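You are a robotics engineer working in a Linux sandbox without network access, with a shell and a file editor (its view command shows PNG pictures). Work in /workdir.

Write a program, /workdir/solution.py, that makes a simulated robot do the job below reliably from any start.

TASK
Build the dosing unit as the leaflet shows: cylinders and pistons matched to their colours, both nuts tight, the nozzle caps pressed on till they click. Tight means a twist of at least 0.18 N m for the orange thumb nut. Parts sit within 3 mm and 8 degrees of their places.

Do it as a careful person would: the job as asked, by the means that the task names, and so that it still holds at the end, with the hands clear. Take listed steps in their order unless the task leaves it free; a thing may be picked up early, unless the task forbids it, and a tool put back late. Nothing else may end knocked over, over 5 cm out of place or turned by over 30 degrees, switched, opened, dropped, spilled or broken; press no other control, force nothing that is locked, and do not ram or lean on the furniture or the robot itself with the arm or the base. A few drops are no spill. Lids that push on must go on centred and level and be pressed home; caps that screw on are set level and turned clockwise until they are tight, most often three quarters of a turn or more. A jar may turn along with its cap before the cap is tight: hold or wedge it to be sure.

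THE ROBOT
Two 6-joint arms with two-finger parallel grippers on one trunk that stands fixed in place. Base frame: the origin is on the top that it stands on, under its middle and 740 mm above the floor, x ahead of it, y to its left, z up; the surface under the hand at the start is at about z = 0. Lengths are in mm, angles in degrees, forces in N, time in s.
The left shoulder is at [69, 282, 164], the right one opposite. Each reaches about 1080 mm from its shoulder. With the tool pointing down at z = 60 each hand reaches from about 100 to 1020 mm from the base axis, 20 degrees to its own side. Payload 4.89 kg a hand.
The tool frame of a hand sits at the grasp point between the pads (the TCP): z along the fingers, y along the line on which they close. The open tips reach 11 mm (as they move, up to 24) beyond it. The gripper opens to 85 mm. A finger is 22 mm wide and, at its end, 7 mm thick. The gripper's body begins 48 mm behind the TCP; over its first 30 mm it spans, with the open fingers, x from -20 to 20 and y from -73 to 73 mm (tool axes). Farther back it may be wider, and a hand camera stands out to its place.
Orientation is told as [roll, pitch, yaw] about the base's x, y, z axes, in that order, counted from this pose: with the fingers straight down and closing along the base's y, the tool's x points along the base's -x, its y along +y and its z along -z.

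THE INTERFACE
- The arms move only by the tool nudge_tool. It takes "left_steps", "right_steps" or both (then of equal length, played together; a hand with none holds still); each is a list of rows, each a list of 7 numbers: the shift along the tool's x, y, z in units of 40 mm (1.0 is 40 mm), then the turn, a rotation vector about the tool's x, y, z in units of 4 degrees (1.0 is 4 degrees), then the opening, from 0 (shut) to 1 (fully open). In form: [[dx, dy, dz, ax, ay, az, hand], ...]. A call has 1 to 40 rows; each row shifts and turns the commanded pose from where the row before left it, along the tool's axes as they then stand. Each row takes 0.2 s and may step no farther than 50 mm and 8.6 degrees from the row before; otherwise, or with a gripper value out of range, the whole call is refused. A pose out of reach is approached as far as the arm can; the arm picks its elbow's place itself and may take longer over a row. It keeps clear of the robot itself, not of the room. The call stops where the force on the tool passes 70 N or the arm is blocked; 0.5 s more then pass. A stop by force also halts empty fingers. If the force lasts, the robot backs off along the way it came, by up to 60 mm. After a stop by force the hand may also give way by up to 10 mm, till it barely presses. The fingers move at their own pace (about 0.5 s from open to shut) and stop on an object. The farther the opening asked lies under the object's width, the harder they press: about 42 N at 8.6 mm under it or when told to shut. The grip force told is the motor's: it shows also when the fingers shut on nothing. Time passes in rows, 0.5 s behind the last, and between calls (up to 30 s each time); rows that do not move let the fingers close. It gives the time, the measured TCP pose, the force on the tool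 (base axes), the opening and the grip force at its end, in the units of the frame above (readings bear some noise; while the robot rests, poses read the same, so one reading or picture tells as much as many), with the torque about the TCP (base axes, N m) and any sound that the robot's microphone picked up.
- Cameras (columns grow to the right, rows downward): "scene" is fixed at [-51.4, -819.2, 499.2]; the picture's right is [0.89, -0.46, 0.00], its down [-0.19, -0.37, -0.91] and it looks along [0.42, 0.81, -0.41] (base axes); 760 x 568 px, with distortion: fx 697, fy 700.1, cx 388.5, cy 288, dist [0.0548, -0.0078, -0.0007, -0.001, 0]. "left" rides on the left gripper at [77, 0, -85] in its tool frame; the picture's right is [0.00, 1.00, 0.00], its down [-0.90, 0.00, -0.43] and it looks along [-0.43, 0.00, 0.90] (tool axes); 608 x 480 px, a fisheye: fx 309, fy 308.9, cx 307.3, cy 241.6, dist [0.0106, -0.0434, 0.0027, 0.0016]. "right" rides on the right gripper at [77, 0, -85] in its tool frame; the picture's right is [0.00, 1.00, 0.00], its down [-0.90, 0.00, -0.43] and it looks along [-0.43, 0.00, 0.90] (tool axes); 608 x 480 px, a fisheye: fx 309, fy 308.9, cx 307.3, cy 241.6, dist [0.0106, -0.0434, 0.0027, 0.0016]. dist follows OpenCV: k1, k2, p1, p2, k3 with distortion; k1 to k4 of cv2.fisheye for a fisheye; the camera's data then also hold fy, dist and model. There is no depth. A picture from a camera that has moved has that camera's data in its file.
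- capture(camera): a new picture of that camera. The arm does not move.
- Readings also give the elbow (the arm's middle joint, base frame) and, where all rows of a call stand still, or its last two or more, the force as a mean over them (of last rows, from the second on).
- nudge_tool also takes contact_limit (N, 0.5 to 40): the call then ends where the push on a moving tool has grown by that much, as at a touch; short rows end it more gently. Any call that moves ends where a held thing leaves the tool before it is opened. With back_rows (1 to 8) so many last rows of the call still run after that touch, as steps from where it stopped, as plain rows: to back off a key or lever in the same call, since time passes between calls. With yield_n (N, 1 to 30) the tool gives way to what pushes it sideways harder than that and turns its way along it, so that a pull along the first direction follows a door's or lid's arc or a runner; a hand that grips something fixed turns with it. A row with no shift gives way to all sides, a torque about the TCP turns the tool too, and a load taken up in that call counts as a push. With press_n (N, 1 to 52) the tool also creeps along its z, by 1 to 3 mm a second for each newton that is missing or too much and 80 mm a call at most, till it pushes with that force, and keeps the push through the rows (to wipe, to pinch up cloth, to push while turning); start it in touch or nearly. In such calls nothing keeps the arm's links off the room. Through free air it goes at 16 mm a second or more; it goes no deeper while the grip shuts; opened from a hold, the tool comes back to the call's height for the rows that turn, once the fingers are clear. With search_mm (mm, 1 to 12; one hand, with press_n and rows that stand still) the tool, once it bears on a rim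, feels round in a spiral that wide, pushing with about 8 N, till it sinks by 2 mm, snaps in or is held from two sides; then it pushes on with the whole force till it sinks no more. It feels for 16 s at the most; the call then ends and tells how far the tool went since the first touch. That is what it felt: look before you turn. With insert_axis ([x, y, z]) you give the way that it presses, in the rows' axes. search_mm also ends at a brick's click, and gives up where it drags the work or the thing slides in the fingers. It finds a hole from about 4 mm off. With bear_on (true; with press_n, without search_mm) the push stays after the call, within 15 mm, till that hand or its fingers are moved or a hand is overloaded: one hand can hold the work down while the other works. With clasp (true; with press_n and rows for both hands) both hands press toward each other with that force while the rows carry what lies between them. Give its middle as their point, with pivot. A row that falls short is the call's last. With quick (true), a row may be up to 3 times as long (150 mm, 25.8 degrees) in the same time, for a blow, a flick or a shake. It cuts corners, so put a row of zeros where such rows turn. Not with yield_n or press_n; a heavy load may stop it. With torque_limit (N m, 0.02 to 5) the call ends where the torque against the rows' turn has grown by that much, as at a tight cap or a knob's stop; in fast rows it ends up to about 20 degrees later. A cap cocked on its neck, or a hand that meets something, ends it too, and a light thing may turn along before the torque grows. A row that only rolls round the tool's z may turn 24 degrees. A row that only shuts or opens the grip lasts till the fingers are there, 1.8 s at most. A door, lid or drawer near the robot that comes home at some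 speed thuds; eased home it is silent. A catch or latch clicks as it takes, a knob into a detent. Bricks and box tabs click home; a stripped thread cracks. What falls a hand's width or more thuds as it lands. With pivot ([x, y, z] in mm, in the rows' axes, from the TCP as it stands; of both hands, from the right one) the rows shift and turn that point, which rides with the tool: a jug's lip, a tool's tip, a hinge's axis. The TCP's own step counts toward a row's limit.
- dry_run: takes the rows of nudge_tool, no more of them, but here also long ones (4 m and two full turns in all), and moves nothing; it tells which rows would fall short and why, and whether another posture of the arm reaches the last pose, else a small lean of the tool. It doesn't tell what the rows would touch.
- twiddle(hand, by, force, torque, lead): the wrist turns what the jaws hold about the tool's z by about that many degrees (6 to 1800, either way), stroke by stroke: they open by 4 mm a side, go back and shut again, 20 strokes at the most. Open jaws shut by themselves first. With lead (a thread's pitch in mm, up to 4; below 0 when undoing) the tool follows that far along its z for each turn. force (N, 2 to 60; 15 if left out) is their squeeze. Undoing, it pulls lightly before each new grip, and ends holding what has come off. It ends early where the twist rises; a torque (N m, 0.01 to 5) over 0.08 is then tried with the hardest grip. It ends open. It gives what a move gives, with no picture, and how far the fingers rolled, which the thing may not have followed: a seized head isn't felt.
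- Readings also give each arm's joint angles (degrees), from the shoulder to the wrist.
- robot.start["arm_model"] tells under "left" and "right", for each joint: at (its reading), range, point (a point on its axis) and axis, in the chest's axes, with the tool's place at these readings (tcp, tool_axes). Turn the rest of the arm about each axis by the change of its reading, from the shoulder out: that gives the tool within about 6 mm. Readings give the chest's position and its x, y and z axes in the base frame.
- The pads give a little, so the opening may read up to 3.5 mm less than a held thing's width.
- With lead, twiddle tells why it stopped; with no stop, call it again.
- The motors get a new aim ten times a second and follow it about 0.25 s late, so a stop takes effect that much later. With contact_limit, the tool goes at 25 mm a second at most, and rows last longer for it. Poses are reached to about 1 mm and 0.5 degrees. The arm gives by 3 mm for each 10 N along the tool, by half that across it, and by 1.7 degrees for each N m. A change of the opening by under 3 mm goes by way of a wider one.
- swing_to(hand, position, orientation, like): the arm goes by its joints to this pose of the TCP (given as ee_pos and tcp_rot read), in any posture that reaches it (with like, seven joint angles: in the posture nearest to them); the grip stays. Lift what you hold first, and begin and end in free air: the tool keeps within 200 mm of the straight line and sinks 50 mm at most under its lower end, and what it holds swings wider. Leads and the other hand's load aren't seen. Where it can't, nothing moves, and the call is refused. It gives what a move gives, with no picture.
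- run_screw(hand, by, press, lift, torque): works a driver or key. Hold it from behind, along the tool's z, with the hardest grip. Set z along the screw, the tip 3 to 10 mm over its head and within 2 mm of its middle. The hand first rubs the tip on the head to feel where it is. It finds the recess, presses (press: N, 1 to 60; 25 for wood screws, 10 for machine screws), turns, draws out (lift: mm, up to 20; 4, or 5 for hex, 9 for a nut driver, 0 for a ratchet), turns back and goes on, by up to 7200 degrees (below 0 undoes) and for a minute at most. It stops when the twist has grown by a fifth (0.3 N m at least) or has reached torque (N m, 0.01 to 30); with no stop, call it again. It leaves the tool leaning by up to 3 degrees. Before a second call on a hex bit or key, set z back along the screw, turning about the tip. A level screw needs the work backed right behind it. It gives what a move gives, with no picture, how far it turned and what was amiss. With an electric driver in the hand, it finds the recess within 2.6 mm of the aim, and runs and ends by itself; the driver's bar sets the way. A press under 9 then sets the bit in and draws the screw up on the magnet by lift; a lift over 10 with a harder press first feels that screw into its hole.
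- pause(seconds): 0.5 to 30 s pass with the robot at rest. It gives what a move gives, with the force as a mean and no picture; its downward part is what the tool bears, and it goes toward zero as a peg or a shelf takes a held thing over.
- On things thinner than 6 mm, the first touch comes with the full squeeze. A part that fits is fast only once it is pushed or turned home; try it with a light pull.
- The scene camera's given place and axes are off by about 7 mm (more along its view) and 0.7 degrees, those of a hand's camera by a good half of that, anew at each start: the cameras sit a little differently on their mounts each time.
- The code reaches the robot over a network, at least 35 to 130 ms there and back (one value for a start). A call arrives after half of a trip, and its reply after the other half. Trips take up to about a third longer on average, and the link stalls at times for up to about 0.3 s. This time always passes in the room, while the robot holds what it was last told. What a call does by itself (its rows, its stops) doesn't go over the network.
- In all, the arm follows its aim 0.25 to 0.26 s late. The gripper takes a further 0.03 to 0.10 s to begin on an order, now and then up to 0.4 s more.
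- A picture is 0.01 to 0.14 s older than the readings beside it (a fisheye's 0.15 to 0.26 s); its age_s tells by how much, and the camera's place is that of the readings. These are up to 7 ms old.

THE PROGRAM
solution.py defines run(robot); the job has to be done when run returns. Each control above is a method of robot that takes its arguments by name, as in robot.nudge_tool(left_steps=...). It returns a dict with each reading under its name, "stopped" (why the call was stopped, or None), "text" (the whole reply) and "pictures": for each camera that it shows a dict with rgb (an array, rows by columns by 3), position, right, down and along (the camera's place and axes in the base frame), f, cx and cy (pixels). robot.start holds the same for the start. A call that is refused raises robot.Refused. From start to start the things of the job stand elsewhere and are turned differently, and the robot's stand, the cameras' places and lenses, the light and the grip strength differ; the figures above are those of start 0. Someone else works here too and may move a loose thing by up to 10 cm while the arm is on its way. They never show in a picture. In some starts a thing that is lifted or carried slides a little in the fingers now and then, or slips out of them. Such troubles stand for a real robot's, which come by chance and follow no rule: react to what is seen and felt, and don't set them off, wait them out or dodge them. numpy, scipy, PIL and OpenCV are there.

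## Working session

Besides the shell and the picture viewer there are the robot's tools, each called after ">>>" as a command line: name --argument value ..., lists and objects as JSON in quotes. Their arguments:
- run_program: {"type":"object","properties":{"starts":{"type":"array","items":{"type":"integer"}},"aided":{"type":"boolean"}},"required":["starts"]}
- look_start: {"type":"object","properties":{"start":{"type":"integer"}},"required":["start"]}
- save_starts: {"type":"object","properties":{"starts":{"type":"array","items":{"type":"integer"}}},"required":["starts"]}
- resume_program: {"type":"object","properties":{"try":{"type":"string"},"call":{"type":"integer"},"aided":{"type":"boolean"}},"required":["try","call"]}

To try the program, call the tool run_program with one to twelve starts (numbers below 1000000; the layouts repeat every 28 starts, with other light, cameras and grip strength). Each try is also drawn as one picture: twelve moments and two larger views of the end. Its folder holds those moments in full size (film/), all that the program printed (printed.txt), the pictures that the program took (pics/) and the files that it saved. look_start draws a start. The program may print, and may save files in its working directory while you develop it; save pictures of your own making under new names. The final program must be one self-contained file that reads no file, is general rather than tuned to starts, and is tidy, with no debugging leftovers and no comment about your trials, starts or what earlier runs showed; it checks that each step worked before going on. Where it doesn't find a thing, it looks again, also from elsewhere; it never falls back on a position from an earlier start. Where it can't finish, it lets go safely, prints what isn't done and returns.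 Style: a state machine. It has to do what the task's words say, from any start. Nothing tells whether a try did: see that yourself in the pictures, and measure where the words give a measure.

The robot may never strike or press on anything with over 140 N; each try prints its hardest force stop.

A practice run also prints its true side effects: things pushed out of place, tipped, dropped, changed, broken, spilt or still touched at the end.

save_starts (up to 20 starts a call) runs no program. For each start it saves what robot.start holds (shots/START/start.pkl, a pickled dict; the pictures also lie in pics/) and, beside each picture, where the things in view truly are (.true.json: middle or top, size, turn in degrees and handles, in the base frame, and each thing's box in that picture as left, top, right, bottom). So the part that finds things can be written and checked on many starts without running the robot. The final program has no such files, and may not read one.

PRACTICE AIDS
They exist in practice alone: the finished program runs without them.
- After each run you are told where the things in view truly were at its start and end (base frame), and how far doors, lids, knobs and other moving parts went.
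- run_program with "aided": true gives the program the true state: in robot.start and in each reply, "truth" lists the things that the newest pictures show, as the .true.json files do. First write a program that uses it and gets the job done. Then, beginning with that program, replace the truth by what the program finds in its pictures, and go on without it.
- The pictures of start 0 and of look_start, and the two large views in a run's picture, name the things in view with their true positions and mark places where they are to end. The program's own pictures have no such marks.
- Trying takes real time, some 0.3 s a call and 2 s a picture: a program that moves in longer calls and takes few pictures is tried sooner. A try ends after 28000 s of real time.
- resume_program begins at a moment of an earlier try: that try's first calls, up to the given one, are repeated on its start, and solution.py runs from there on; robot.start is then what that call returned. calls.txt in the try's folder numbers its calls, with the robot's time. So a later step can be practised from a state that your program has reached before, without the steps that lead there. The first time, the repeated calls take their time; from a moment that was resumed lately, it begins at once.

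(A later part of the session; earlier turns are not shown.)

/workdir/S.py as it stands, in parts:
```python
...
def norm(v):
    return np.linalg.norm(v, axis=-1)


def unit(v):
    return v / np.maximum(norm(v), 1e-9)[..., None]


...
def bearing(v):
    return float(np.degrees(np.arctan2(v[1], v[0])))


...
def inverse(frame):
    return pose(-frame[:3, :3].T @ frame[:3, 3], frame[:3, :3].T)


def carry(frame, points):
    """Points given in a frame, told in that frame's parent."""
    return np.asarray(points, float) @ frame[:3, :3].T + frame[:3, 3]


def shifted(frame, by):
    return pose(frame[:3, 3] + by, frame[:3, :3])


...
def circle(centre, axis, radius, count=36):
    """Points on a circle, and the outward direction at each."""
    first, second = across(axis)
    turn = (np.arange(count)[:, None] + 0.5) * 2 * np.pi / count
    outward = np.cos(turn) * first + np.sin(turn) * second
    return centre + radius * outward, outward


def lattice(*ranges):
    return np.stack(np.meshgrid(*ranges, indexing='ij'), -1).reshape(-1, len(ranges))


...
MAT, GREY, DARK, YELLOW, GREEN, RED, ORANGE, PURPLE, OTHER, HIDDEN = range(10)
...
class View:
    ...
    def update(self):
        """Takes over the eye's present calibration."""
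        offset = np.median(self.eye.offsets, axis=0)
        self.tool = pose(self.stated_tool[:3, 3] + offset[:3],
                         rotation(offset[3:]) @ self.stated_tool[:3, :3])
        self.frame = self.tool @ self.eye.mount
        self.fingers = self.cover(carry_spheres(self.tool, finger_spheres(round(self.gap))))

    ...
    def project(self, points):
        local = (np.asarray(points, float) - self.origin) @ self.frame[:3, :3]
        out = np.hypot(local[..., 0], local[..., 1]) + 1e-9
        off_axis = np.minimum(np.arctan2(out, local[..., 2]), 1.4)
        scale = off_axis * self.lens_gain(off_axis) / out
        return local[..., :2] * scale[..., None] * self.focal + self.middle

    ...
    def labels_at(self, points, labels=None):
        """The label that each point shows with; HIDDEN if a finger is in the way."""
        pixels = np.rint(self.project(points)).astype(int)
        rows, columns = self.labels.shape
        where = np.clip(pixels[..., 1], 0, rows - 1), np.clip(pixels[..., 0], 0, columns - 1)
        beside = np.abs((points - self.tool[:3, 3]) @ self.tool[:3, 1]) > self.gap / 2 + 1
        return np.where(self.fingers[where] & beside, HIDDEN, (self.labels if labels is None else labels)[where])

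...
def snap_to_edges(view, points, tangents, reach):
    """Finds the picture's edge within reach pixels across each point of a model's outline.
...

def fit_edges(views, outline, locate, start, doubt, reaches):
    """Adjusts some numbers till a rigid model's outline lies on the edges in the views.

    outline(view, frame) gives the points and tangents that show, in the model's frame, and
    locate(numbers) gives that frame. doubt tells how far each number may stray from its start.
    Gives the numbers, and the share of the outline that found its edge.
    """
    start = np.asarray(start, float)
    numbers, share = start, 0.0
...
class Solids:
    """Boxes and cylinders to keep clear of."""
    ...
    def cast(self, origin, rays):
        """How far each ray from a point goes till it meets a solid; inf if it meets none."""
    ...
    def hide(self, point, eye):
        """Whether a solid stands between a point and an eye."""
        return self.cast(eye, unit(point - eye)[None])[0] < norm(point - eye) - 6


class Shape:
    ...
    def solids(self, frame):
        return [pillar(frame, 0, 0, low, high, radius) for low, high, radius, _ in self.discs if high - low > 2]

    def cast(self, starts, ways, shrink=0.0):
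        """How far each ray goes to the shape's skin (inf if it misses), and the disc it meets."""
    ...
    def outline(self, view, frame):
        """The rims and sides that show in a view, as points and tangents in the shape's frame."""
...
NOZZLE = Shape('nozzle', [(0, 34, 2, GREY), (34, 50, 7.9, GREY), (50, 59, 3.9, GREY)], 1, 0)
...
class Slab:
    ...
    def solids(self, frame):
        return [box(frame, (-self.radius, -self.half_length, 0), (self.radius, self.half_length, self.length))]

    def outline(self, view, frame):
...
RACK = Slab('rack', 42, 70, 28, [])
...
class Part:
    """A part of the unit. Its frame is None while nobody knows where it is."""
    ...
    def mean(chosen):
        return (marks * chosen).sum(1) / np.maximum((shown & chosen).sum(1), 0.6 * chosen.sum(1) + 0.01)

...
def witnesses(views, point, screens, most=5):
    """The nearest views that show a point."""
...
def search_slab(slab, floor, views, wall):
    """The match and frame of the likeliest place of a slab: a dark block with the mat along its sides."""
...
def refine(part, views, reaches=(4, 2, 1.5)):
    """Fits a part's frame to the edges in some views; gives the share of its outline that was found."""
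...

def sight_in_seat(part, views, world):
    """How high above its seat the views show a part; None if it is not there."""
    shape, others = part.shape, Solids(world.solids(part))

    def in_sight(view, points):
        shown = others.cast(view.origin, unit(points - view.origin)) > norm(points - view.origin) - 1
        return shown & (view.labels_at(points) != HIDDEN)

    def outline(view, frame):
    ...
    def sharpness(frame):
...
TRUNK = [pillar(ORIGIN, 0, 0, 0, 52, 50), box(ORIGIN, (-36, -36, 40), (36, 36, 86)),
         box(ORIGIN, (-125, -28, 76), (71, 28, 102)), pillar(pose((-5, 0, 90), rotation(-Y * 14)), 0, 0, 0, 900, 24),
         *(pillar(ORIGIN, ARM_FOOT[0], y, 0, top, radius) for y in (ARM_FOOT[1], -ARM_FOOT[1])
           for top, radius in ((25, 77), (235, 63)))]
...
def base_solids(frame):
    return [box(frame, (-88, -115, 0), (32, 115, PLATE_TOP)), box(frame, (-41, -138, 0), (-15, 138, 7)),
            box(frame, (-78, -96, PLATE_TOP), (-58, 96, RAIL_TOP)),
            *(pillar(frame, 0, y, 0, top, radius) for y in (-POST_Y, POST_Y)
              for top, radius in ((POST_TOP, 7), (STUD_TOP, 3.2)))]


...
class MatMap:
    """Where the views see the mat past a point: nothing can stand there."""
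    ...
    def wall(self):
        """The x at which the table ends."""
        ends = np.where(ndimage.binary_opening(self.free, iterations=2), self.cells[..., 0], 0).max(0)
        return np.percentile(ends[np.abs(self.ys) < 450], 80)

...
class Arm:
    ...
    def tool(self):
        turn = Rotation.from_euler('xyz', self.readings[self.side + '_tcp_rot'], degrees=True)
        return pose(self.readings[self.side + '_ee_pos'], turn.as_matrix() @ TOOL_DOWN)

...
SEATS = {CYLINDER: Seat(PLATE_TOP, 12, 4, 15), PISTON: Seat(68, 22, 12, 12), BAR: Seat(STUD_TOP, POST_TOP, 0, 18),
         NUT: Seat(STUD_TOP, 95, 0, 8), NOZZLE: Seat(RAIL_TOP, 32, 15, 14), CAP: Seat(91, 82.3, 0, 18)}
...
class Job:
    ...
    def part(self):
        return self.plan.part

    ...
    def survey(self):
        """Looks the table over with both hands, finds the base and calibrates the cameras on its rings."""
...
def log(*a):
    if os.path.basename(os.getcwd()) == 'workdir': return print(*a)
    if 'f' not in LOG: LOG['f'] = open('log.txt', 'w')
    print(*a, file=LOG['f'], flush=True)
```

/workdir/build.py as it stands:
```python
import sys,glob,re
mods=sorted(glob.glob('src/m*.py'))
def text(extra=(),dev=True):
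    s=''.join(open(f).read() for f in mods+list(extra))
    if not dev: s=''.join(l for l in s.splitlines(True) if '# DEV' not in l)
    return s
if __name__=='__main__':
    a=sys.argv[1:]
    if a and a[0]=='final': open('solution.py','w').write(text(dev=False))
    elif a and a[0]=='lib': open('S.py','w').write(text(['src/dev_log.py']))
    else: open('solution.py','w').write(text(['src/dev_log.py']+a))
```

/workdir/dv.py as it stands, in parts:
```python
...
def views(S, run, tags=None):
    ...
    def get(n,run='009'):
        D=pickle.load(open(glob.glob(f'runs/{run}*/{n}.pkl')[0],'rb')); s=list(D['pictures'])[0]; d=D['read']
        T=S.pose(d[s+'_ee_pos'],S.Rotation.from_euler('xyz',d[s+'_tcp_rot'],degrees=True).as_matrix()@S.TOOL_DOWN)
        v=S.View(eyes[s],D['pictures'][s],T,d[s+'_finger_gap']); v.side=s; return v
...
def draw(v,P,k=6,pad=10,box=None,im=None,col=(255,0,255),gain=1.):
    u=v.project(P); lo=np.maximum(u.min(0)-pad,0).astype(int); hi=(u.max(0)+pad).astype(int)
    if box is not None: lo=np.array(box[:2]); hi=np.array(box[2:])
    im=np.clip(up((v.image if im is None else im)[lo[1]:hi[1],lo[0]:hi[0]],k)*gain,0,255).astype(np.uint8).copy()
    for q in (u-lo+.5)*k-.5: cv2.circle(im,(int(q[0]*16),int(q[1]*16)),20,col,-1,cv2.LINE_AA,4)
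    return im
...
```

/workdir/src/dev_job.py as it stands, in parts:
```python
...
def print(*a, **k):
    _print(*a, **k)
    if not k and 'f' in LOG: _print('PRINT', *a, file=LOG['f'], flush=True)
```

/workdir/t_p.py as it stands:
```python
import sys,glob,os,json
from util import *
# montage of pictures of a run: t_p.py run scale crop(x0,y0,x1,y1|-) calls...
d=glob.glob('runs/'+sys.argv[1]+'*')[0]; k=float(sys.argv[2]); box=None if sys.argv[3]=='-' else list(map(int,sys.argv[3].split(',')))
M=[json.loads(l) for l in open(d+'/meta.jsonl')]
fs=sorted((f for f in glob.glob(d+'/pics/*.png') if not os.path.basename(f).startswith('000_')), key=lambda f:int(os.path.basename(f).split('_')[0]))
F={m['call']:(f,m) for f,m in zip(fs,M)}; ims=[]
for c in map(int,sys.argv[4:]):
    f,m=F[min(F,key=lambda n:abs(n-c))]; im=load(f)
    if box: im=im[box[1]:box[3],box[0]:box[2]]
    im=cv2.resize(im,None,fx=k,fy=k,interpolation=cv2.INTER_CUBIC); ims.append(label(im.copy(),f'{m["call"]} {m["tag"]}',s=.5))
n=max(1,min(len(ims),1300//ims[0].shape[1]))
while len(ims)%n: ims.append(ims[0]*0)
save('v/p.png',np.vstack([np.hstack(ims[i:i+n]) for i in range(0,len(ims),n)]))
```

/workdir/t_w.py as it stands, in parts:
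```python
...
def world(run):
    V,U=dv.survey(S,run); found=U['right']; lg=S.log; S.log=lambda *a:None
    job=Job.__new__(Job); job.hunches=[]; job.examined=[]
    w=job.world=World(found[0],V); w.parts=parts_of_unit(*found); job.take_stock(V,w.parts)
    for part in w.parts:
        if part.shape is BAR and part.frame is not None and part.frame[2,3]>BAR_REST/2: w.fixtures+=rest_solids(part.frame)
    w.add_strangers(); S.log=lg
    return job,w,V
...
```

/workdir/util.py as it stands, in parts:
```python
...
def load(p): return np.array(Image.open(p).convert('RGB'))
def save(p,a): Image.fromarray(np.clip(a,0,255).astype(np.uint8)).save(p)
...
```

View /workdir/v/w.png

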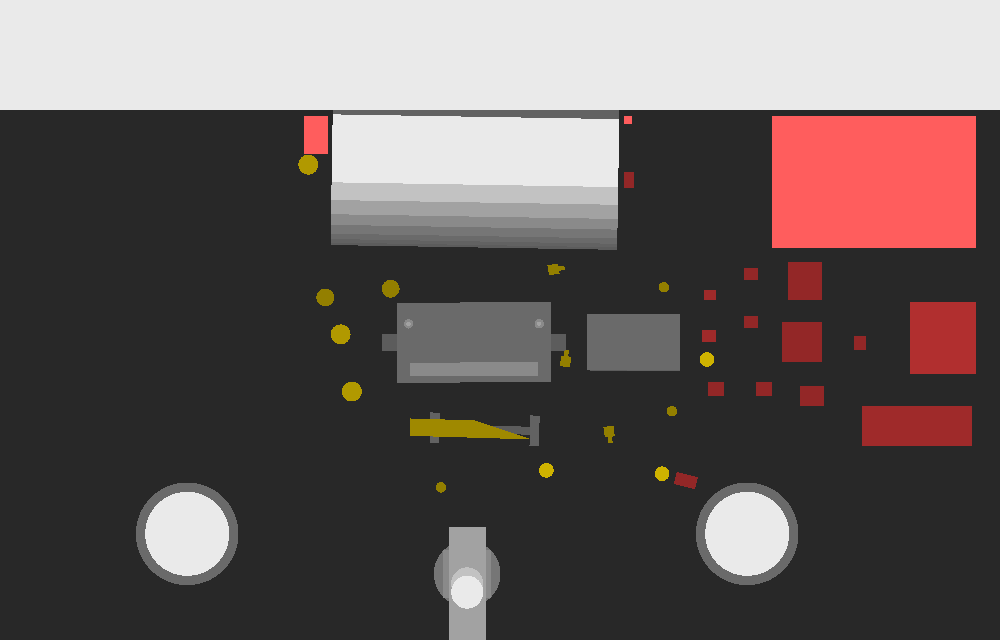

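```bash
cd /workdir && python3 t_w.py 015_start2809 | tail -22; cp v/w.png v/w1.png; python3 t_w.py 015_start2810 >/dev/null; python3 - <<'E'
from util import *
save('v/w.png',np.hstack([load('v/w1.png')[60:,250:900],load('v/w.png')[60:,250:900]]))
E
tail -22 runs/015_start2809/log.txt | cut -c1-150; tail -28 runs/015_start2810/log.txt | cut -c1-150
```

```text
[387. 596. 142.] [ 24. 300. 142.]
[ 222. -702.   35.] [62. 30. 35.]
[ 267. -566.   10.] [20. 15. 10.]
[ 278. -498.   10.] [14. 10. 10.]
[ 279. -424.   10.] [12. 12. 10.]
[ 357. -738.   42.] [26. 57. 42.]
[ 328. -373.   10.] [ 6. 14. 10.]
[ 348. -553.   10.] [30. 30. 10.]
[ 348. -637.   10.] [12. 12. 10.]
[ 357. -414.   12.] [10.  9. 12.]
[ 378. -475.   10.] [12.  9. 10.]
[ 441. -554.   10.] [27. 28. 10.]
[ 418. -415.   12.] [12.  8. 12.]
[ 450. -476.   10.] [14.  9. 10.]
[ 588. -635.  142.] [127.  99. 142.]
[ 640. -290.   10.] [ 8.  8. 10.]
696.0 [491.99 -59.71   0.  ]
== t762 call 238 nozzle [310.21 185.52   7.9 ] left c17 slant -45 g14/8 lift 15.0 to [306.99 -59.87  32.  ]
recheck nozzle 1.0 0.61 [310.39 186.04   7.9 ] [-0. -1.  0.]
insert nozzle nudge [0. 0. 0.] height 15.8 lift 15.0 off [0.04 0.41] 
   seat nozzle shift [ 0.82  0.21 -0.12] share 0.73 True
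PRINT no grip was found for the nozzle
   (choose took 9s cpu)
   lead nozzle 1.0 [ 274.95 -355.98    7.9 ] [-0.75  0.66  0.  ]
** find done t826 call 264
PRINT no grip was found for the nozzle
   (choose took 9s cpu)
   lead nozzle 1.03 [ 274.79 -355.83    7.9 ] [-0.75  0.66  0.  ]
** find done t848 call 270
PRINT no grip was found for the nozzle
   (choose took 10s cpu)
   lead nozzle 1.01 [ 274.9  -355.97    7.9 ] [-0.75  0.66  0.  ]
** find done t871 call 276
PRINT no grip was found for the nozzle
   (choose took 10s cpu)
   lead nozzle 0.98 [ 275.13 -356.09    7.9 ] [-0.75  0.66  0.  ]
** find done t894 call 282
PRINT Not done: nozzle, cap, cap, cap
** finish done t900 call 283
   lead nozzle 0.77 [321.55 -24.07  17.29] [ 0.28 -0.2  -0.94]
   seat nozzle shift [-0.47 -0.08 32.74] share 0.29 True
   lead nozzle 0.96 [323.1  -23.37   7.9 ] [-0.25  0.97  0.  ]
** find done t946 call 318
   (choose took 14s cpu)
== t946 call 318 nozzle [323.1  -23.37   7.9 ] right c16 slant F g14/8 lift 0.0 to [402.  185.    7.9]
recheck nozzle 0.48 0.66 [324.13 -23.16   7.9 ] [-0.24  0.97  0.  ]
   other 0.76 0.56 [316.29 -18.36  14.12] [ 0.75  0.11 -0.66]
   (choose took 13s cpu)
== t966 call 320 nozzle [316.29 -18.36  14.12] right c21 slant N g14/8 lift 3.0 to [360.  143.    7.9]
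recheck nozzle -0.04 0.3 [316.42 -17.05  14.47] [ 0.73 -0.01 -0.68]
   other 0.83 0.75 [320.71 -22.02  17.36] [ 0.29 -0.13 -0.95]
PRINT no grip was found for the nozzle
   (choose took 13s cpu)
   seat nozzle shift [ 0.05  0.1  33.76] share 0.29 True
   lead nozzle 0.87 [323.45 -23.11   7.9 ] [-0.3   0.95  0.  ]
** find done t1008 call 328
   (choose took 12s cpu)
== t1008 call 328 nozzle [323.45 -23.11   7.9 ] right c18 slant F g14/8 lift 0.0 to [402.  185.    7.9]
recheck nozzle 0.41 0.68 [323.76 -22.96   7.9 ] [-0.24  0.97  0.  ]
   other 0.76 0.54 [316.92 -17.64  14.03] [ 0.74  0.16 -0.65]
   (choose took 11s cpu)
== t1025 call 330 nozzle [316.92 -17.64  14.03] right c24 slant N g14/8 lift 3.0 to [360.  143.    7.9]
recheck nozzle 0.08 0.23 [316.06 -17.21  14.58] [ 0.72  0.01 -0.69]
PRINT the nozzle is not where it was seen
   lead nozzle 0.74 [320.88 -23.66  17.2 ] [ 0.31 -0.23 -0.92]
PRINT Not done: nozzle, cap, cap, cap
** finish done t1048 call 333
```

View /workdir/v/w.png

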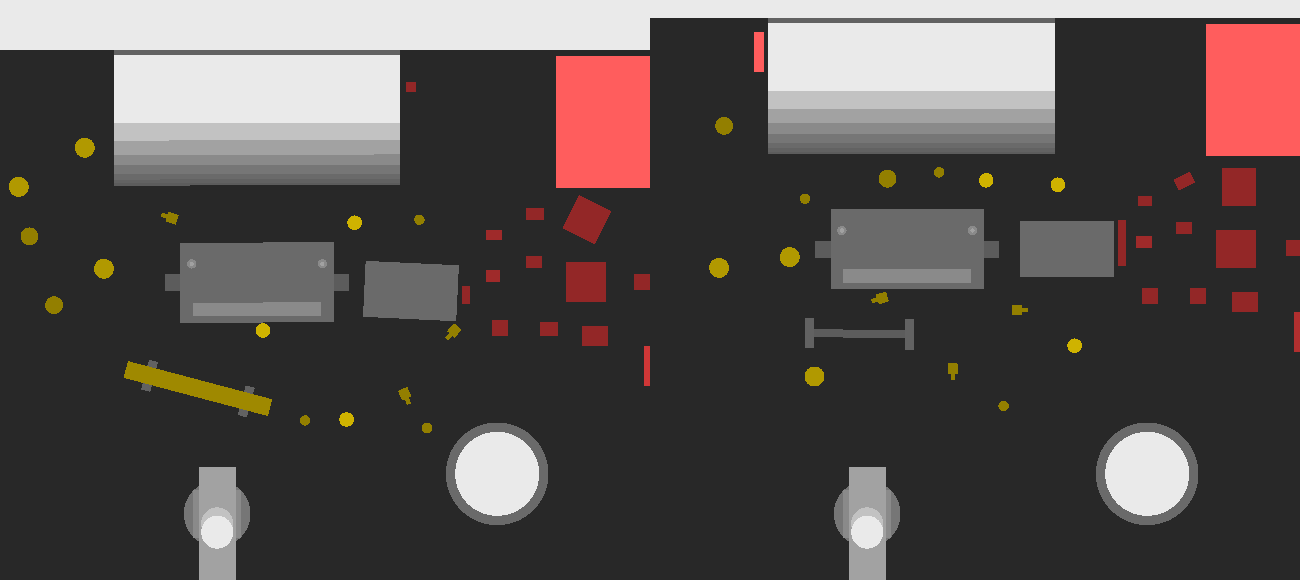

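```bash
cd /workdir && python3 t_p.py 015_start2809 1 - 259 261; cp v/p.png v/w1.png; python3 t_p.py 015_start2810 1 - 320 330; python3 - <<'E'
from util import *
save('v/p.png',np.vstack([load('v/w1.png')[:420],load('v/p.png')[:420]]))
E
```

```text
(no output)
```

View /workdir/v/p.png

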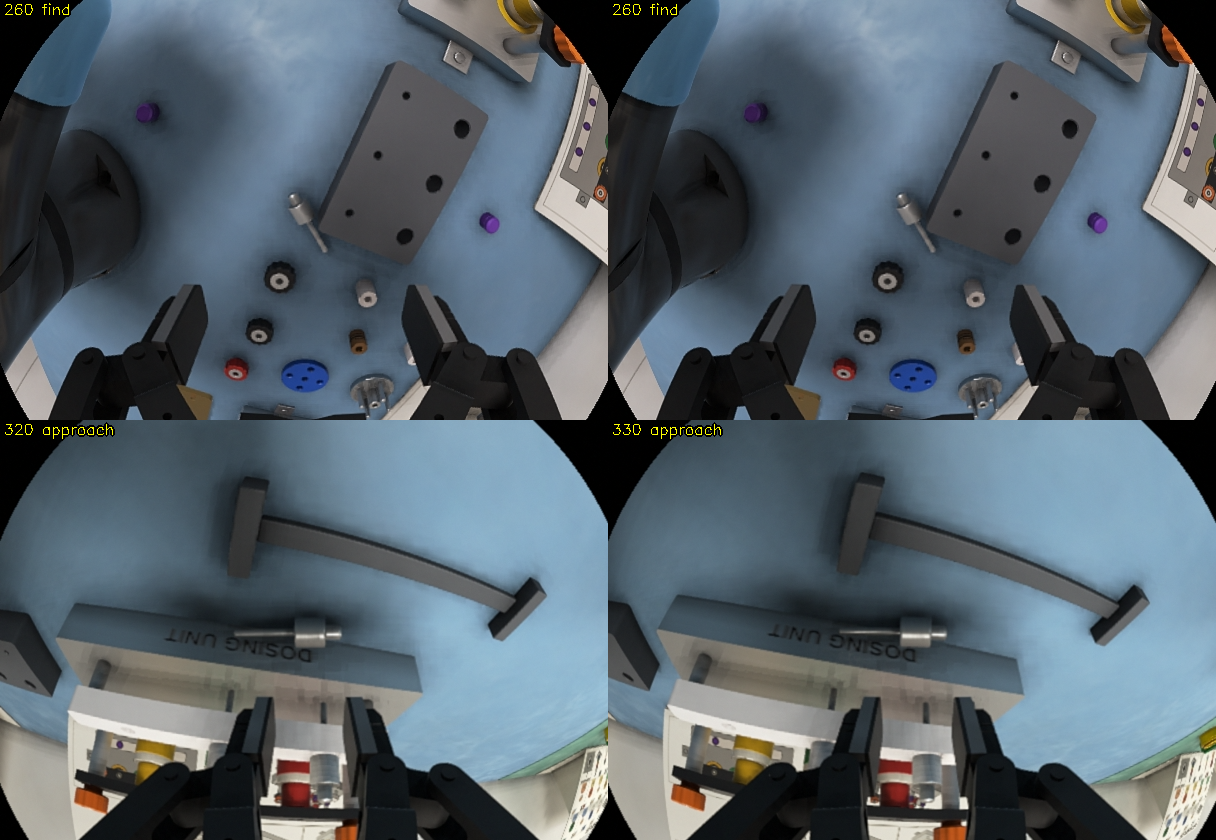

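```bash
cd /workdir && cat > t_k2.py <<'E'
import S,sys,pickle,glob
from S import *
import dv
for run in sys.argv[1:]:
    V,U=dv.survey(S,run); base=U['right'][0]; m=MatMap(V); wall=m.wall()
    fx=TRUNK+base_solids(base)
    mark,f=search_slab(RACK,0,V,wall)
    def show(f): g=inverse(base)@f; return np.r_[g[:3,3],(bearing(g[:3,0])+90)%180-90].round(1)
    o=[run[-4:],round(float(mark),2),show(f)]
    for re_,most in (((4,2,1.5),5),((10,6,3,1.5),8)):
        r=Part(RACK,DARK,f); sh=refine(r,witnesses(V,carry(f,Z*28),Solids(fx),most),re_); o+=[show(r.frame),round(sh,2)]
    print(*o,flush=True)
E
python3 t_k2.py $(ls runs | grep 015_)
```

```text
2801 0.96 [ -27.2 -240.     0.    -0. ] [ -28.  -239.7    0.3   -0. ] 0.99 [ -28.  -239.8    0.2   -0. ] 0.95
2802 0.96 [ -26.2 -237.9    0.    -0. ] [ -28.3 -239.2    0.6   -0. ] 0.97 [ -28.2 -239.5    0.4   -0. ] 0.93
2804 0.95 [ -27.9 -238.2    0.    -0. ] [ -27.9 -239.6    0.4   -0. ] 0.99 [ -27.9 -239.8    0.3   -0. ] 0.98
2805 0.95 [ -27.1 -237.     0.    -0. ] [ -28.2 -239.6    0.4   -0.1] 0.97 [ -28.  -240.     0.1   -0. ] 0.98
2806 0.95 [ -27.1 -239.9    0.    -0. ] [ -28.1 -239.7    0.    -0. ] 0.98 [ -28.1 -239.8   -0.1   -0. ] 0.98
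2807 0.98 [ -28.2 -238.9    0.    -0. ] [ -28.2 -239.3    0.6   -0.1] 0.98 [ -28.  -239.8    0.2   -0. ] 0.96
2808 0.95 [ -25.7 -238.     0.     0. ] [ -28.  -239.3    0.5    0.1] 0.97 [ -27.9 -239.5    0.4    0. ] 0.87
2809 0.94 [ -40.2 -231.2    0.    -2.5] [ -41.  -230.8    0.3   -2.8] 0.96 [ -41.  -231.1    0.1   -2.8] 0.93
2810 0.97 [ -26.9 -239.9    0.     0. ] [ -28.1 -239.7    0.2   -0.1] 0.98 [ -28.  -239.8    0.1   -0.1] 0.99
2811 0.95 [ -26.2 -238.     0.    -0.1] [ -28.2 -239.7    0.1   -0.2] 0.99 [ -28.1 -239.7    0.    -0.2] 0.94
2812 0.95 [ -27.1 -238.1    0.     0. ] [ -28.  -239.8    0.4   -0. ] 1.0 [ -28.  -239.8    0.4   -0. ] 0.99
2813 0.96 [ -27.7 -238.1    0.     0.1] [ -27.8 -239.2    1.1    0. ] 0.88 [ -27.8 -239.6    0.6    0.1] 0.95
```

```bash
cd /workdir && cat >> dv.py <<'E'
SH=dict(cylinder='CYLINDER',piston='PISTON',bar='BAR',nut='NUT',nozzle='NOZZLE',cap='CAP')
def part_of(S,m):
    w=m['name'].split(); sh=getattr(S,SH[w[-1]]); col={'bar':S.DARK,'nut':S.ORANGE,'nozzle':S.GREY,'cap':S.PURPLE}.get(w[-1]) or getattr(S,w[0].upper())
    return S.Part(sh,col,None if m['frame'] is None else np.array(m['frame']))
def calviews(S,run,tags):
    "views with the calibration that the run had"
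    V=views(S,run,('survey',)+tuple(tags))
    for v in V:
        if v.meta['tag']!='survey': v.eye.correction=np.array(v.meta['correction'])
    for v in V: v.update()
    return V
E
cat > t_i.py <<'E'
import S,sys,pickle,glob
from S import *
import dv
from util import *
run=sys.argv[1]; V=[v for v in dv.calviews(S,run,('transfer',)) if v.meta['tag']=='transfer']; ims=[]; seen=set()
for v in V:
    m=v.meta; p=dv.part_of(S,m)
    if len(sys.argv)>2:
        if str(m['call']) not in sys.argv[2:]: continue
    elif p.shape in seen: continue
    seen.add(p.shape); F=v.tool@np.array(m['grip']); P,_=p.shape.outline(v,F); P=carry(F,P); P=P[v.labels_at(P)!=HIDDEN]
    ims.append(dv.draw(v,P,k=2,box=(200,190,415,430)))
save('v/p.png',np.vstack([np.hstack((ims+[ims[0]*0]*3)[i:i+3]) for i in range(0,len(ims),3)]))
E
python3 t_i.py 015_start2806
```

```text
(no output)
```

View /workdir/v/p.png

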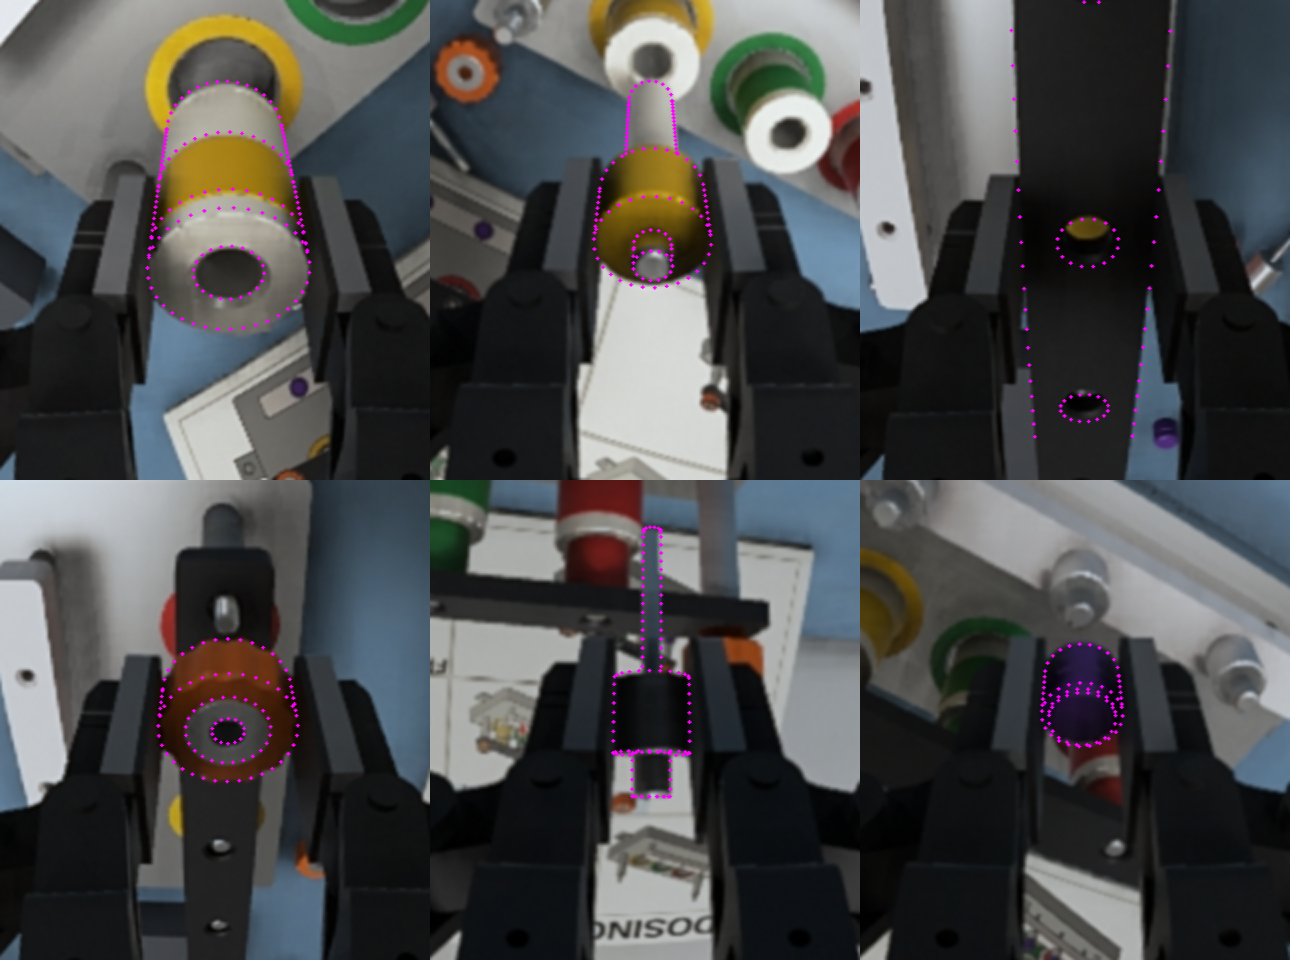

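```bash
cd /workdir && python3 - <<'E'
import re
p='src/m2_edges.py'; s=open(p).read()
s=s.replace('''def fit_edges(views, outline''','''def sharpness(views, outline, frame):
    """How well a model's outline in some frame lies on edges in the views, up to 1."""
    marks = [np.zeros(5)]
    for view in views:
        points, tangents = outline(view, frame)
        if len(points):
            edges, _, weights = snap_to_edges(view, carry(frame, points), tangents @ frame[:3, :3].T, 3)
            marks.append(np.sqrt(weights) * np.exp(-(norm(edges - view.project(carry(frame, points))) / 2) ** 2))
    return np.concatenate(marks).mean()


def fit_edges(views, outline''')
open(p,'w').write(s)
p='src/m4_finding.py'; s=open(p).read()
a=s.index('def sight_in_seat')
s=s[:a]+'''def outline_among(shape, others):
    """An outline of a shape that leaves out what other solids or the fingers hide."""
    def outline(view, frame):
        points, tangents = shape.outline(view, frame)
        ways = carry(frame, points) - view.origin
        shown = (others.cast(view.origin, unit(ways)) > norm(ways) - 1) & (view.labels_at(view.origin + ways) != HIDDEN)
        return points[shown], tangents[shown]

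    return outline


def sight_in_seat(part, views, world):
    """How high above its seat the views show a part; None if it is not there."""
    shape, outline = part.shape, outline_among(part.shape, Solids(world.solids(part)))
    heights = np.arange(0, min(20, SEATS[shape].mouth - SEATS[shape].home) + 1)
    height = max(heights, key=lambda height: sharpness(views, outline, shifted(part.seat, Z * height)))
    shift, share = fit_edges(views, outline, lambda by: shifted(part.seat, by), Z * height, [0.7, 0.7, 1.5], (3, 1.5))
    band = circle(carry(part.seat, shift + Z * shape.key_height), Z, 0.9 * shape.radius)[0]
    painted = part.colour in (GREY, DARK) or any(np.mean(view.labels_at(band) == part.colour) > 0.2 for view in views)
    log('   seat', part, 'shift', shift, 'share', round(share, 2), painted)  # DEV
    return shift[2] if painted and share > (0.58 if part.colour in (GREY, DARK) else 0.5) else None


def sight_in_hand(shape, view, grip, first_down):
    """How far a held part has slid between the fingers, in the tool's frame, and the share of its outline found.

    It slides the way that it hangs: between what was down in the tool's frame at first and what is down now.
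    """
    def locate(slide):
        return view.tool @ shifted(grip, (slide[0], 0, slide[1]))

    ways = np.unique(np.round(unit(np.linspace(first_down, -view.tool[2, :3], 4)[:, ::2]), 1), axis=0)
    slides = [size * way for size in np.arange(0, 14) for way in ways]
    start = max(slides, key=lambda slide: sharpness([view], shape.outline, locate(slide)) - 0.004 * norm(slide))
    slide, share = fit_edges([view], shape.outline, locate, start, [DOUBT, DOUBT], (3, 1.5))
    return np.array([slide[0], 0, slide[1]]), share
DOUBT=0.4
'''
open(p,'w').write(s)
E
python3 build.py lib; cat > t_i2.py <<'E'
import S,sys,pickle,glob,os,time
from S import *
import dv
LN=dict(cylinder=55.8,piston=70.3,bar=8,nut=17.8,nozzle=59,cap=16)
rng=np.random.default_rng(0); R=collections.defaultdict(list)
for run in sys.argv[1:]:
    V=dv.calviews(S,run,('transfer','grasp')); g0=None
    for v in V:
        m=v.meta
        if m['tag']=='grasp': g0=-v.tool[2,:3]
        if m['tag']!='transfer': continue
        p=dv.part_of(S,m); G=np.array(m['grip']); sh=m['name'].split()[-1]; F=v.tool@G; c=carry(F,Z*LN[sh]/2)
        C=[t for t in m['truth'] if sh in t['name']]
        if not C: continue
        e=(min(C,key=lambda t:norm(t['centre']-c))['centre']-c)@v.tool[:3,:3]*[1,0,1]
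        t=time.time(); s,share=sight_in_hand(p.shape,v,G,g0); t=time.time()-t
        w=unit((g0+rng.random()*(-v.tool[2,:3]-g0))*[1,0,1])*rng.uniform(2,8); s2,share2=sight_in_hand(p.shape,v,shifted(G,-w),g0)
        R[sh].append(np.r_[e[::2],(s-e)[::2],(s2-w-e)[::2],share,t])
        if norm(e)>1.5 or norm(s-e)>1.3 or norm(s2-w-e)>1.3 or share<.5: print(run[-4:],m['call'],sh,'true',e[::2].round(1),'est',s[::2].round(1),round(share,2),'synthetic',(s2-w)[::2].round(1),round(share2,2))
for k,r in R.items(): r=np.array(r); print(k,len(r),'mean',r.mean(0).round(2),'sd',r.std(0).round(2))
E
python3 t_i2.py $(ls runs | grep 015_)
```

```text
2801 213 nozzle true [ 0.7 -0.4] est [-2.1  2.5] 0.83 synthetic [-1.2  1.3] 0.78
2801 230 nozzle true [ 0.1 -0.6] est [-1.7  1.3] 0.66 synthetic [-1.   0.5] 0.67
2801 244 nozzle true [ 0.3 -1.2] est [-0.3  0. ] 0.59 synthetic [-0.1 -0.2] 0.56
2801 259 nozzle true [ 0.6 -0.6] est [-0.8  1.8] 0.56 synthetic [-2.   3.3] 0.54
2802 230 nozzle true [ 0.1 -0.5] est [-2.1  2. ] 0.63 synthetic [ 1.  -1.6] 0.42
2802 265 nozzle true [ 0.4 -0. ] est [-0.9  2.4] 0.67 synthetic [-0.6  2.2] 0.7
2804 132 piston true [-1.  -0.8] est [-0.2  0.4] 0.72 synthetic [-0.4  0.6] 0.71
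2804 200 nozzle true [ 0.1 -0. ] est [-1.3  1.4] 0.5 synthetic [-1.5  2. ] 0.47
2804 214 nozzle true [ 0.1 -0.3] est [-1.1  1.6] 0.72 synthetic [-3.4  4.6] 0.86
2804 230 nozzle true [ 1.5 -0.9] est [0.2 0.9] 0.55 synthetic [0.1 1. ] 0.57
2804 245 nozzle true [0.2 0.2] est [-2.2  2.3] 0.83 synthetic [-1.2  1. ] 0.74
2805 121 piston true [-0.4 -0.4] est [-0.2  1. ] 0.74 synthetic [-0.2  1.1] 0.75
2805 318 nozzle true [-0.3 -1. ] est [-3.   3.3] 0.78 synthetic [-1.3  0.1] 0.79
2805 359 nozzle true [1.  0.8] est [-2.5  5.5] 0.76 synthetic [-1.7  4.5] 0.73
2806 152 bar true [-0.7  2.3] est [-0.5  1.4] 0.81 synthetic [-0.5  1.3] 0.81
2806 191 nut true [ 0.4 -0.5] est [-0.1  0.4] 0.54 synthetic [-0.3  0.8] 0.55
2806 215 nozzle true [ 0.1 -0.4] est [-0.9  0.6] 0.73 synthetic [-1.   0.7] 0.73
2806 246 nozzle true [-0.1 -0.1] est [-2.9  2.9] 0.64 synthetic [-1.5  0.7] 0.66
2806 278 nozzle true [ 0.4 -0.3] est [-1.2  1.5] 0.77 synthetic [ 2.1 -2.7] 0.75
2806 294 cap true [-0.1 -0.5] est [-0.3  1.1] 0.71 synthetic [-0.4  1.2] 0.73
2806 309 cap true [-0.3 -0.6] est [0.  0.5] 0.68 synthetic [-0.2  0.8] 0.7
2806 325 cap true [1.1 0.1] est [0.6 1.1] 0.56 synthetic [ 2.4 -5.3] 0.51
2806 385 cap true [ 0.3 -0.1] est [-2.9  6.2] 0.4 synthetic [-2.3  5.3] 0.45
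2806 401 cap true [-0.7 -0.2] est [ 0.6 -0.3] 0.47 synthetic [-7.2 -1.2] 0.6
2806 458 cap true [-0.1 -0.6] est [ 0.4 -0.1] 0.48 synthetic [ 0.3 -0. ] 0.48
2806 474 cap true [-1.3 -0.5] est [ 0.2 -0.5] 0.53 synthetic [ 1.5 -2. ] 0.62
2806 537 cap true [-0.5 -1.8] est [0.5 0.7] 0.51 synthetic [-0.4 -1.5] 0.58
2806 555 cap true [-0.4  0.4] est [0.1 2.2] 0.59 synthetic [-2.6  6.5] 0.59
2806 616 cap true [ 0.5 -0.8] est [0.5 0.8] 0.66 synthetic [0.6 0.2] 0.54
2806 632 cap true [ 0.7 -1.1] est [1.5 1.3] 0.54 synthetic [ 2.7 -0.5] 0.54
2806 691 cap true [-0.  -0.9] est [-3.2  3.8] 0.41 synthetic [-2.2  2.4] 0.46
2806 707 cap true [-0.2 -0.3] est [-6.4  4.8] 0.64 synthetic [-9.7 -0.7] 0.53
2806 773 cap true [ 0.4 -0.3] est [0.5 0.8] 0.45 synthetic [-2.1 -3.4] 0.49
2808 128 piston true [-0.6 -0.8] est [-0.   0.3] 0.68 synthetic [-0.1  0.4] 0.66
2808 234 nozzle true [ 0.5 -0.5] est [-1.1  2. ] 0.71 synthetic [-1.2  2.2] 0.68
2808 251 nozzle true [ 0.1 -1.8] est [-0.1  0. ] 0.41 synthetic [ 1.4 -5.4] 0.54
2808 268 nozzle true [ 0.4 -0.1] est [-2.7  2.6] 0.6 synthetic [-0.  -0.9] 0.54
2808 307 nozzle true [ 1.1 -0.2] est [-0.6  1. ] 0.77 synthetic [1.1 0.8] 0.71
2808 360 cap true [ 0.5 -0.5] est [-0.1  0.6] 0.6 synthetic [-0.4  1.1] 0.57
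2809 108 piston true [ 0.1 -0.6] est [-0.1  0.9] 0.55 synthetic [0.2 0.5] 0.58
2809 214 nozzle true [ 0.1 -0.1] est [-1.6  1.9] 0.66 synthetic [-2.8  3.4] 0.87
2809 231 nozzle true [-0.  -0.7] est [-1.   1.7] 0.58 synthetic [-0.7  1.3] 0.6
2809 250 nozzle true [ 0.5 -0.2] est [-1.6  1.4] 0.8 synthetic [-0.9  0.6] 0.83
2810 106 piston true [-1.9  7.7] est [-3.2 10.1] 0.64 synthetic [-2.7  9.1] 0.63
2810 161 piston true [-2.5  7.5] est [-2.9 10.1] 0.54 synthetic [-1.1  6.9] 0.5
2810 178 piston true [-0.8 -0.6] est [-0.3  1. ] 0.73 synthetic [-0.1  0.8] 0.71
2810 286 nozzle true [0.8 0.5] est [-0.7  1.7] 0.76 synthetic [-0.6  1.4] 0.75
2810 303 nozzle true [ 0.  -0.8] est [-1.6  1.5] 0.57 synthetic [-0.8  0.3] 0.62
2811 225 nozzle true [0.3 0.4] est [-0.6  1.7] 0.66 synthetic [-0.8  2.1] 0.63
2811 243 nozzle true [ 0.9 -0.1] est [-1.8  2.6] 0.6 synthetic [-1.   1.5] 0.68
2811 260 nozzle true [0.2 0. ] est [-0.7  1.1] 0.7 synthetic [-0.8  1.1] 0.69
2811 277 nozzle true [ 0.2 -0. ] est [-0.9  1. ] 0.74 synthetic [ 0.2 -0.6] 0.69
2811 320 nozzle true [-2.  -2.1] est [-0.4  1.1] 0.41 synthetic [-1.4  2.5] 0.46
2811 338 nozzle true [ 0.  -0.5] est [-1.3  1.1] 0.71 synthetic [-0.3 -0.1] 0.68
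2811 387 cap true [ 0.6 -0.5] est [-0.1  0.2] 0.62 synthetic [-0.6  0.8] 0.66
2812 92 cylinder true [2. 3.] est [2.  2.9] 0.78 synthetic [2.1 2.9] 0.77
2812 160 cylinder true [2.5 5.6] est [3.2 5.4] 0.79 synthetic [3.2 5.2] 0.8
2812 362 nozzle true [ 1.3 -0.2] est [-1.2  2.4] 0.8 synthetic [-3.6  5. ] 0.82
2812 380 nozzle true [0.4 0.3] est [-0.8  1.5] 0.69 synthetic [-0.5  1.1] 0.7
2813 60 cylinder true [-0.8 -0.5] est [0.1 0.6] 0.69 synthetic [0.1 0.6] 0.7
2813 125 piston true [-0.1 -0.8] est [-0.2  0.3] 0.63 synthetic [-0.6  1. ] 0.67
cylinder 37 mean [0.06 0.07 0.22 0.2  0.22 0.21 0.72 0.03] sd [0.62 1.11 0.32 0.46 0.33 0.51 0.04 0.  ]
piston 35 mean [-0.37  0.18  0.12  0.77  0.19  0.66  0.68  0.03] sd [0.59 1.87 0.42 0.61 0.43 0.53 0.07 0.  ]
bar 10 mean [ 0.07  0.5   0.1  -0.41  0.1  -0.43  0.78  0.03] sd [0.38 0.66 0.27 0.33 0.27 0.31 0.08 0.  ]
nut 22 mean [ 0.15 -0.45 -0.34  0.22 -0.21  0.04  0.63  0.03] sd [0.34 0.32 0.34 0.36 0.37 0.53 0.05 0.  ]
nozzle 37 mean [ 0.25 -0.3  -1.42  1.91 -1.01  1.31  0.67  0.06] sd [0.59 0.61 1.01 0.97 1.27 1.77 0.1  0.02]
cap 27 mean [-0.14 -0.33 -0.23  1.3  -0.65  0.47  0.58  0.04] sd [0.53 0.5  1.57 1.62 2.45 2.17 0.09 0.02]
```

```bash
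cd /workdir && cat > t_i3.py <<'E'
import S,sys,pickle,glob,os,time
from S import *
import dv
from util import *
A=[];ims=[]
for run in sys.argv[1:]:
    for v in dv.calviews(S,run,('transfer','grasp')):
        m=v.meta
        if m['tag']=='survey' or m['name']!='nozzle' or m['width']!=16: continue
        F=v.tool@np.array(m['grip']); eye=carry(inverse(F),v.origin)
        if abs(unit(eye-42*Z)[2])>.3 or abs(np.array(m['haxes'])[2,1])>.1: continue
        side=unit(np.cross(Z,eye)); g=lattice(np.arange(-6,66,.1),np.arange(-13,13,.1)); P=carry(F,g[:,:1]*Z+g[:,1:]*side)
        u=v.project(P).reshape(720,260,2).astype(np.float32); im=cv2.remap(v.image,u[...,0],u[...,1],cv2.INTER_CUBIC)
        A.append((m['tag'],im))
for tag in ('grasp','transfer'):
    I=np.array([im for t,im in A if t==tag]); G=np.mean([np.sqrt(norm(np.gradient(i,axis=0))**2+norm(np.gradient(i,axis=1))**2) for i in I],0)
    for im in (I.mean(0)*1.5,np.dstack([G]*3)*255/G.max(),I[3]*1.5):
        im=np.clip(im,0,255).astype(np.uint8).copy()
        for lo,hi,r,_ in NOZZLE.discs:
            for y in (lo,hi):
                for x in (-r,r): cv2.circle(im,(int((x+13)*10),int((y+6)*10)),2,(255,0,255),-1)
        ims.append(im)
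print(len(A)); save('v/p.png',np.hstack(ims))
E
python3 t_i3.py $(ls runs | grep 015_)
```

```text
50
```

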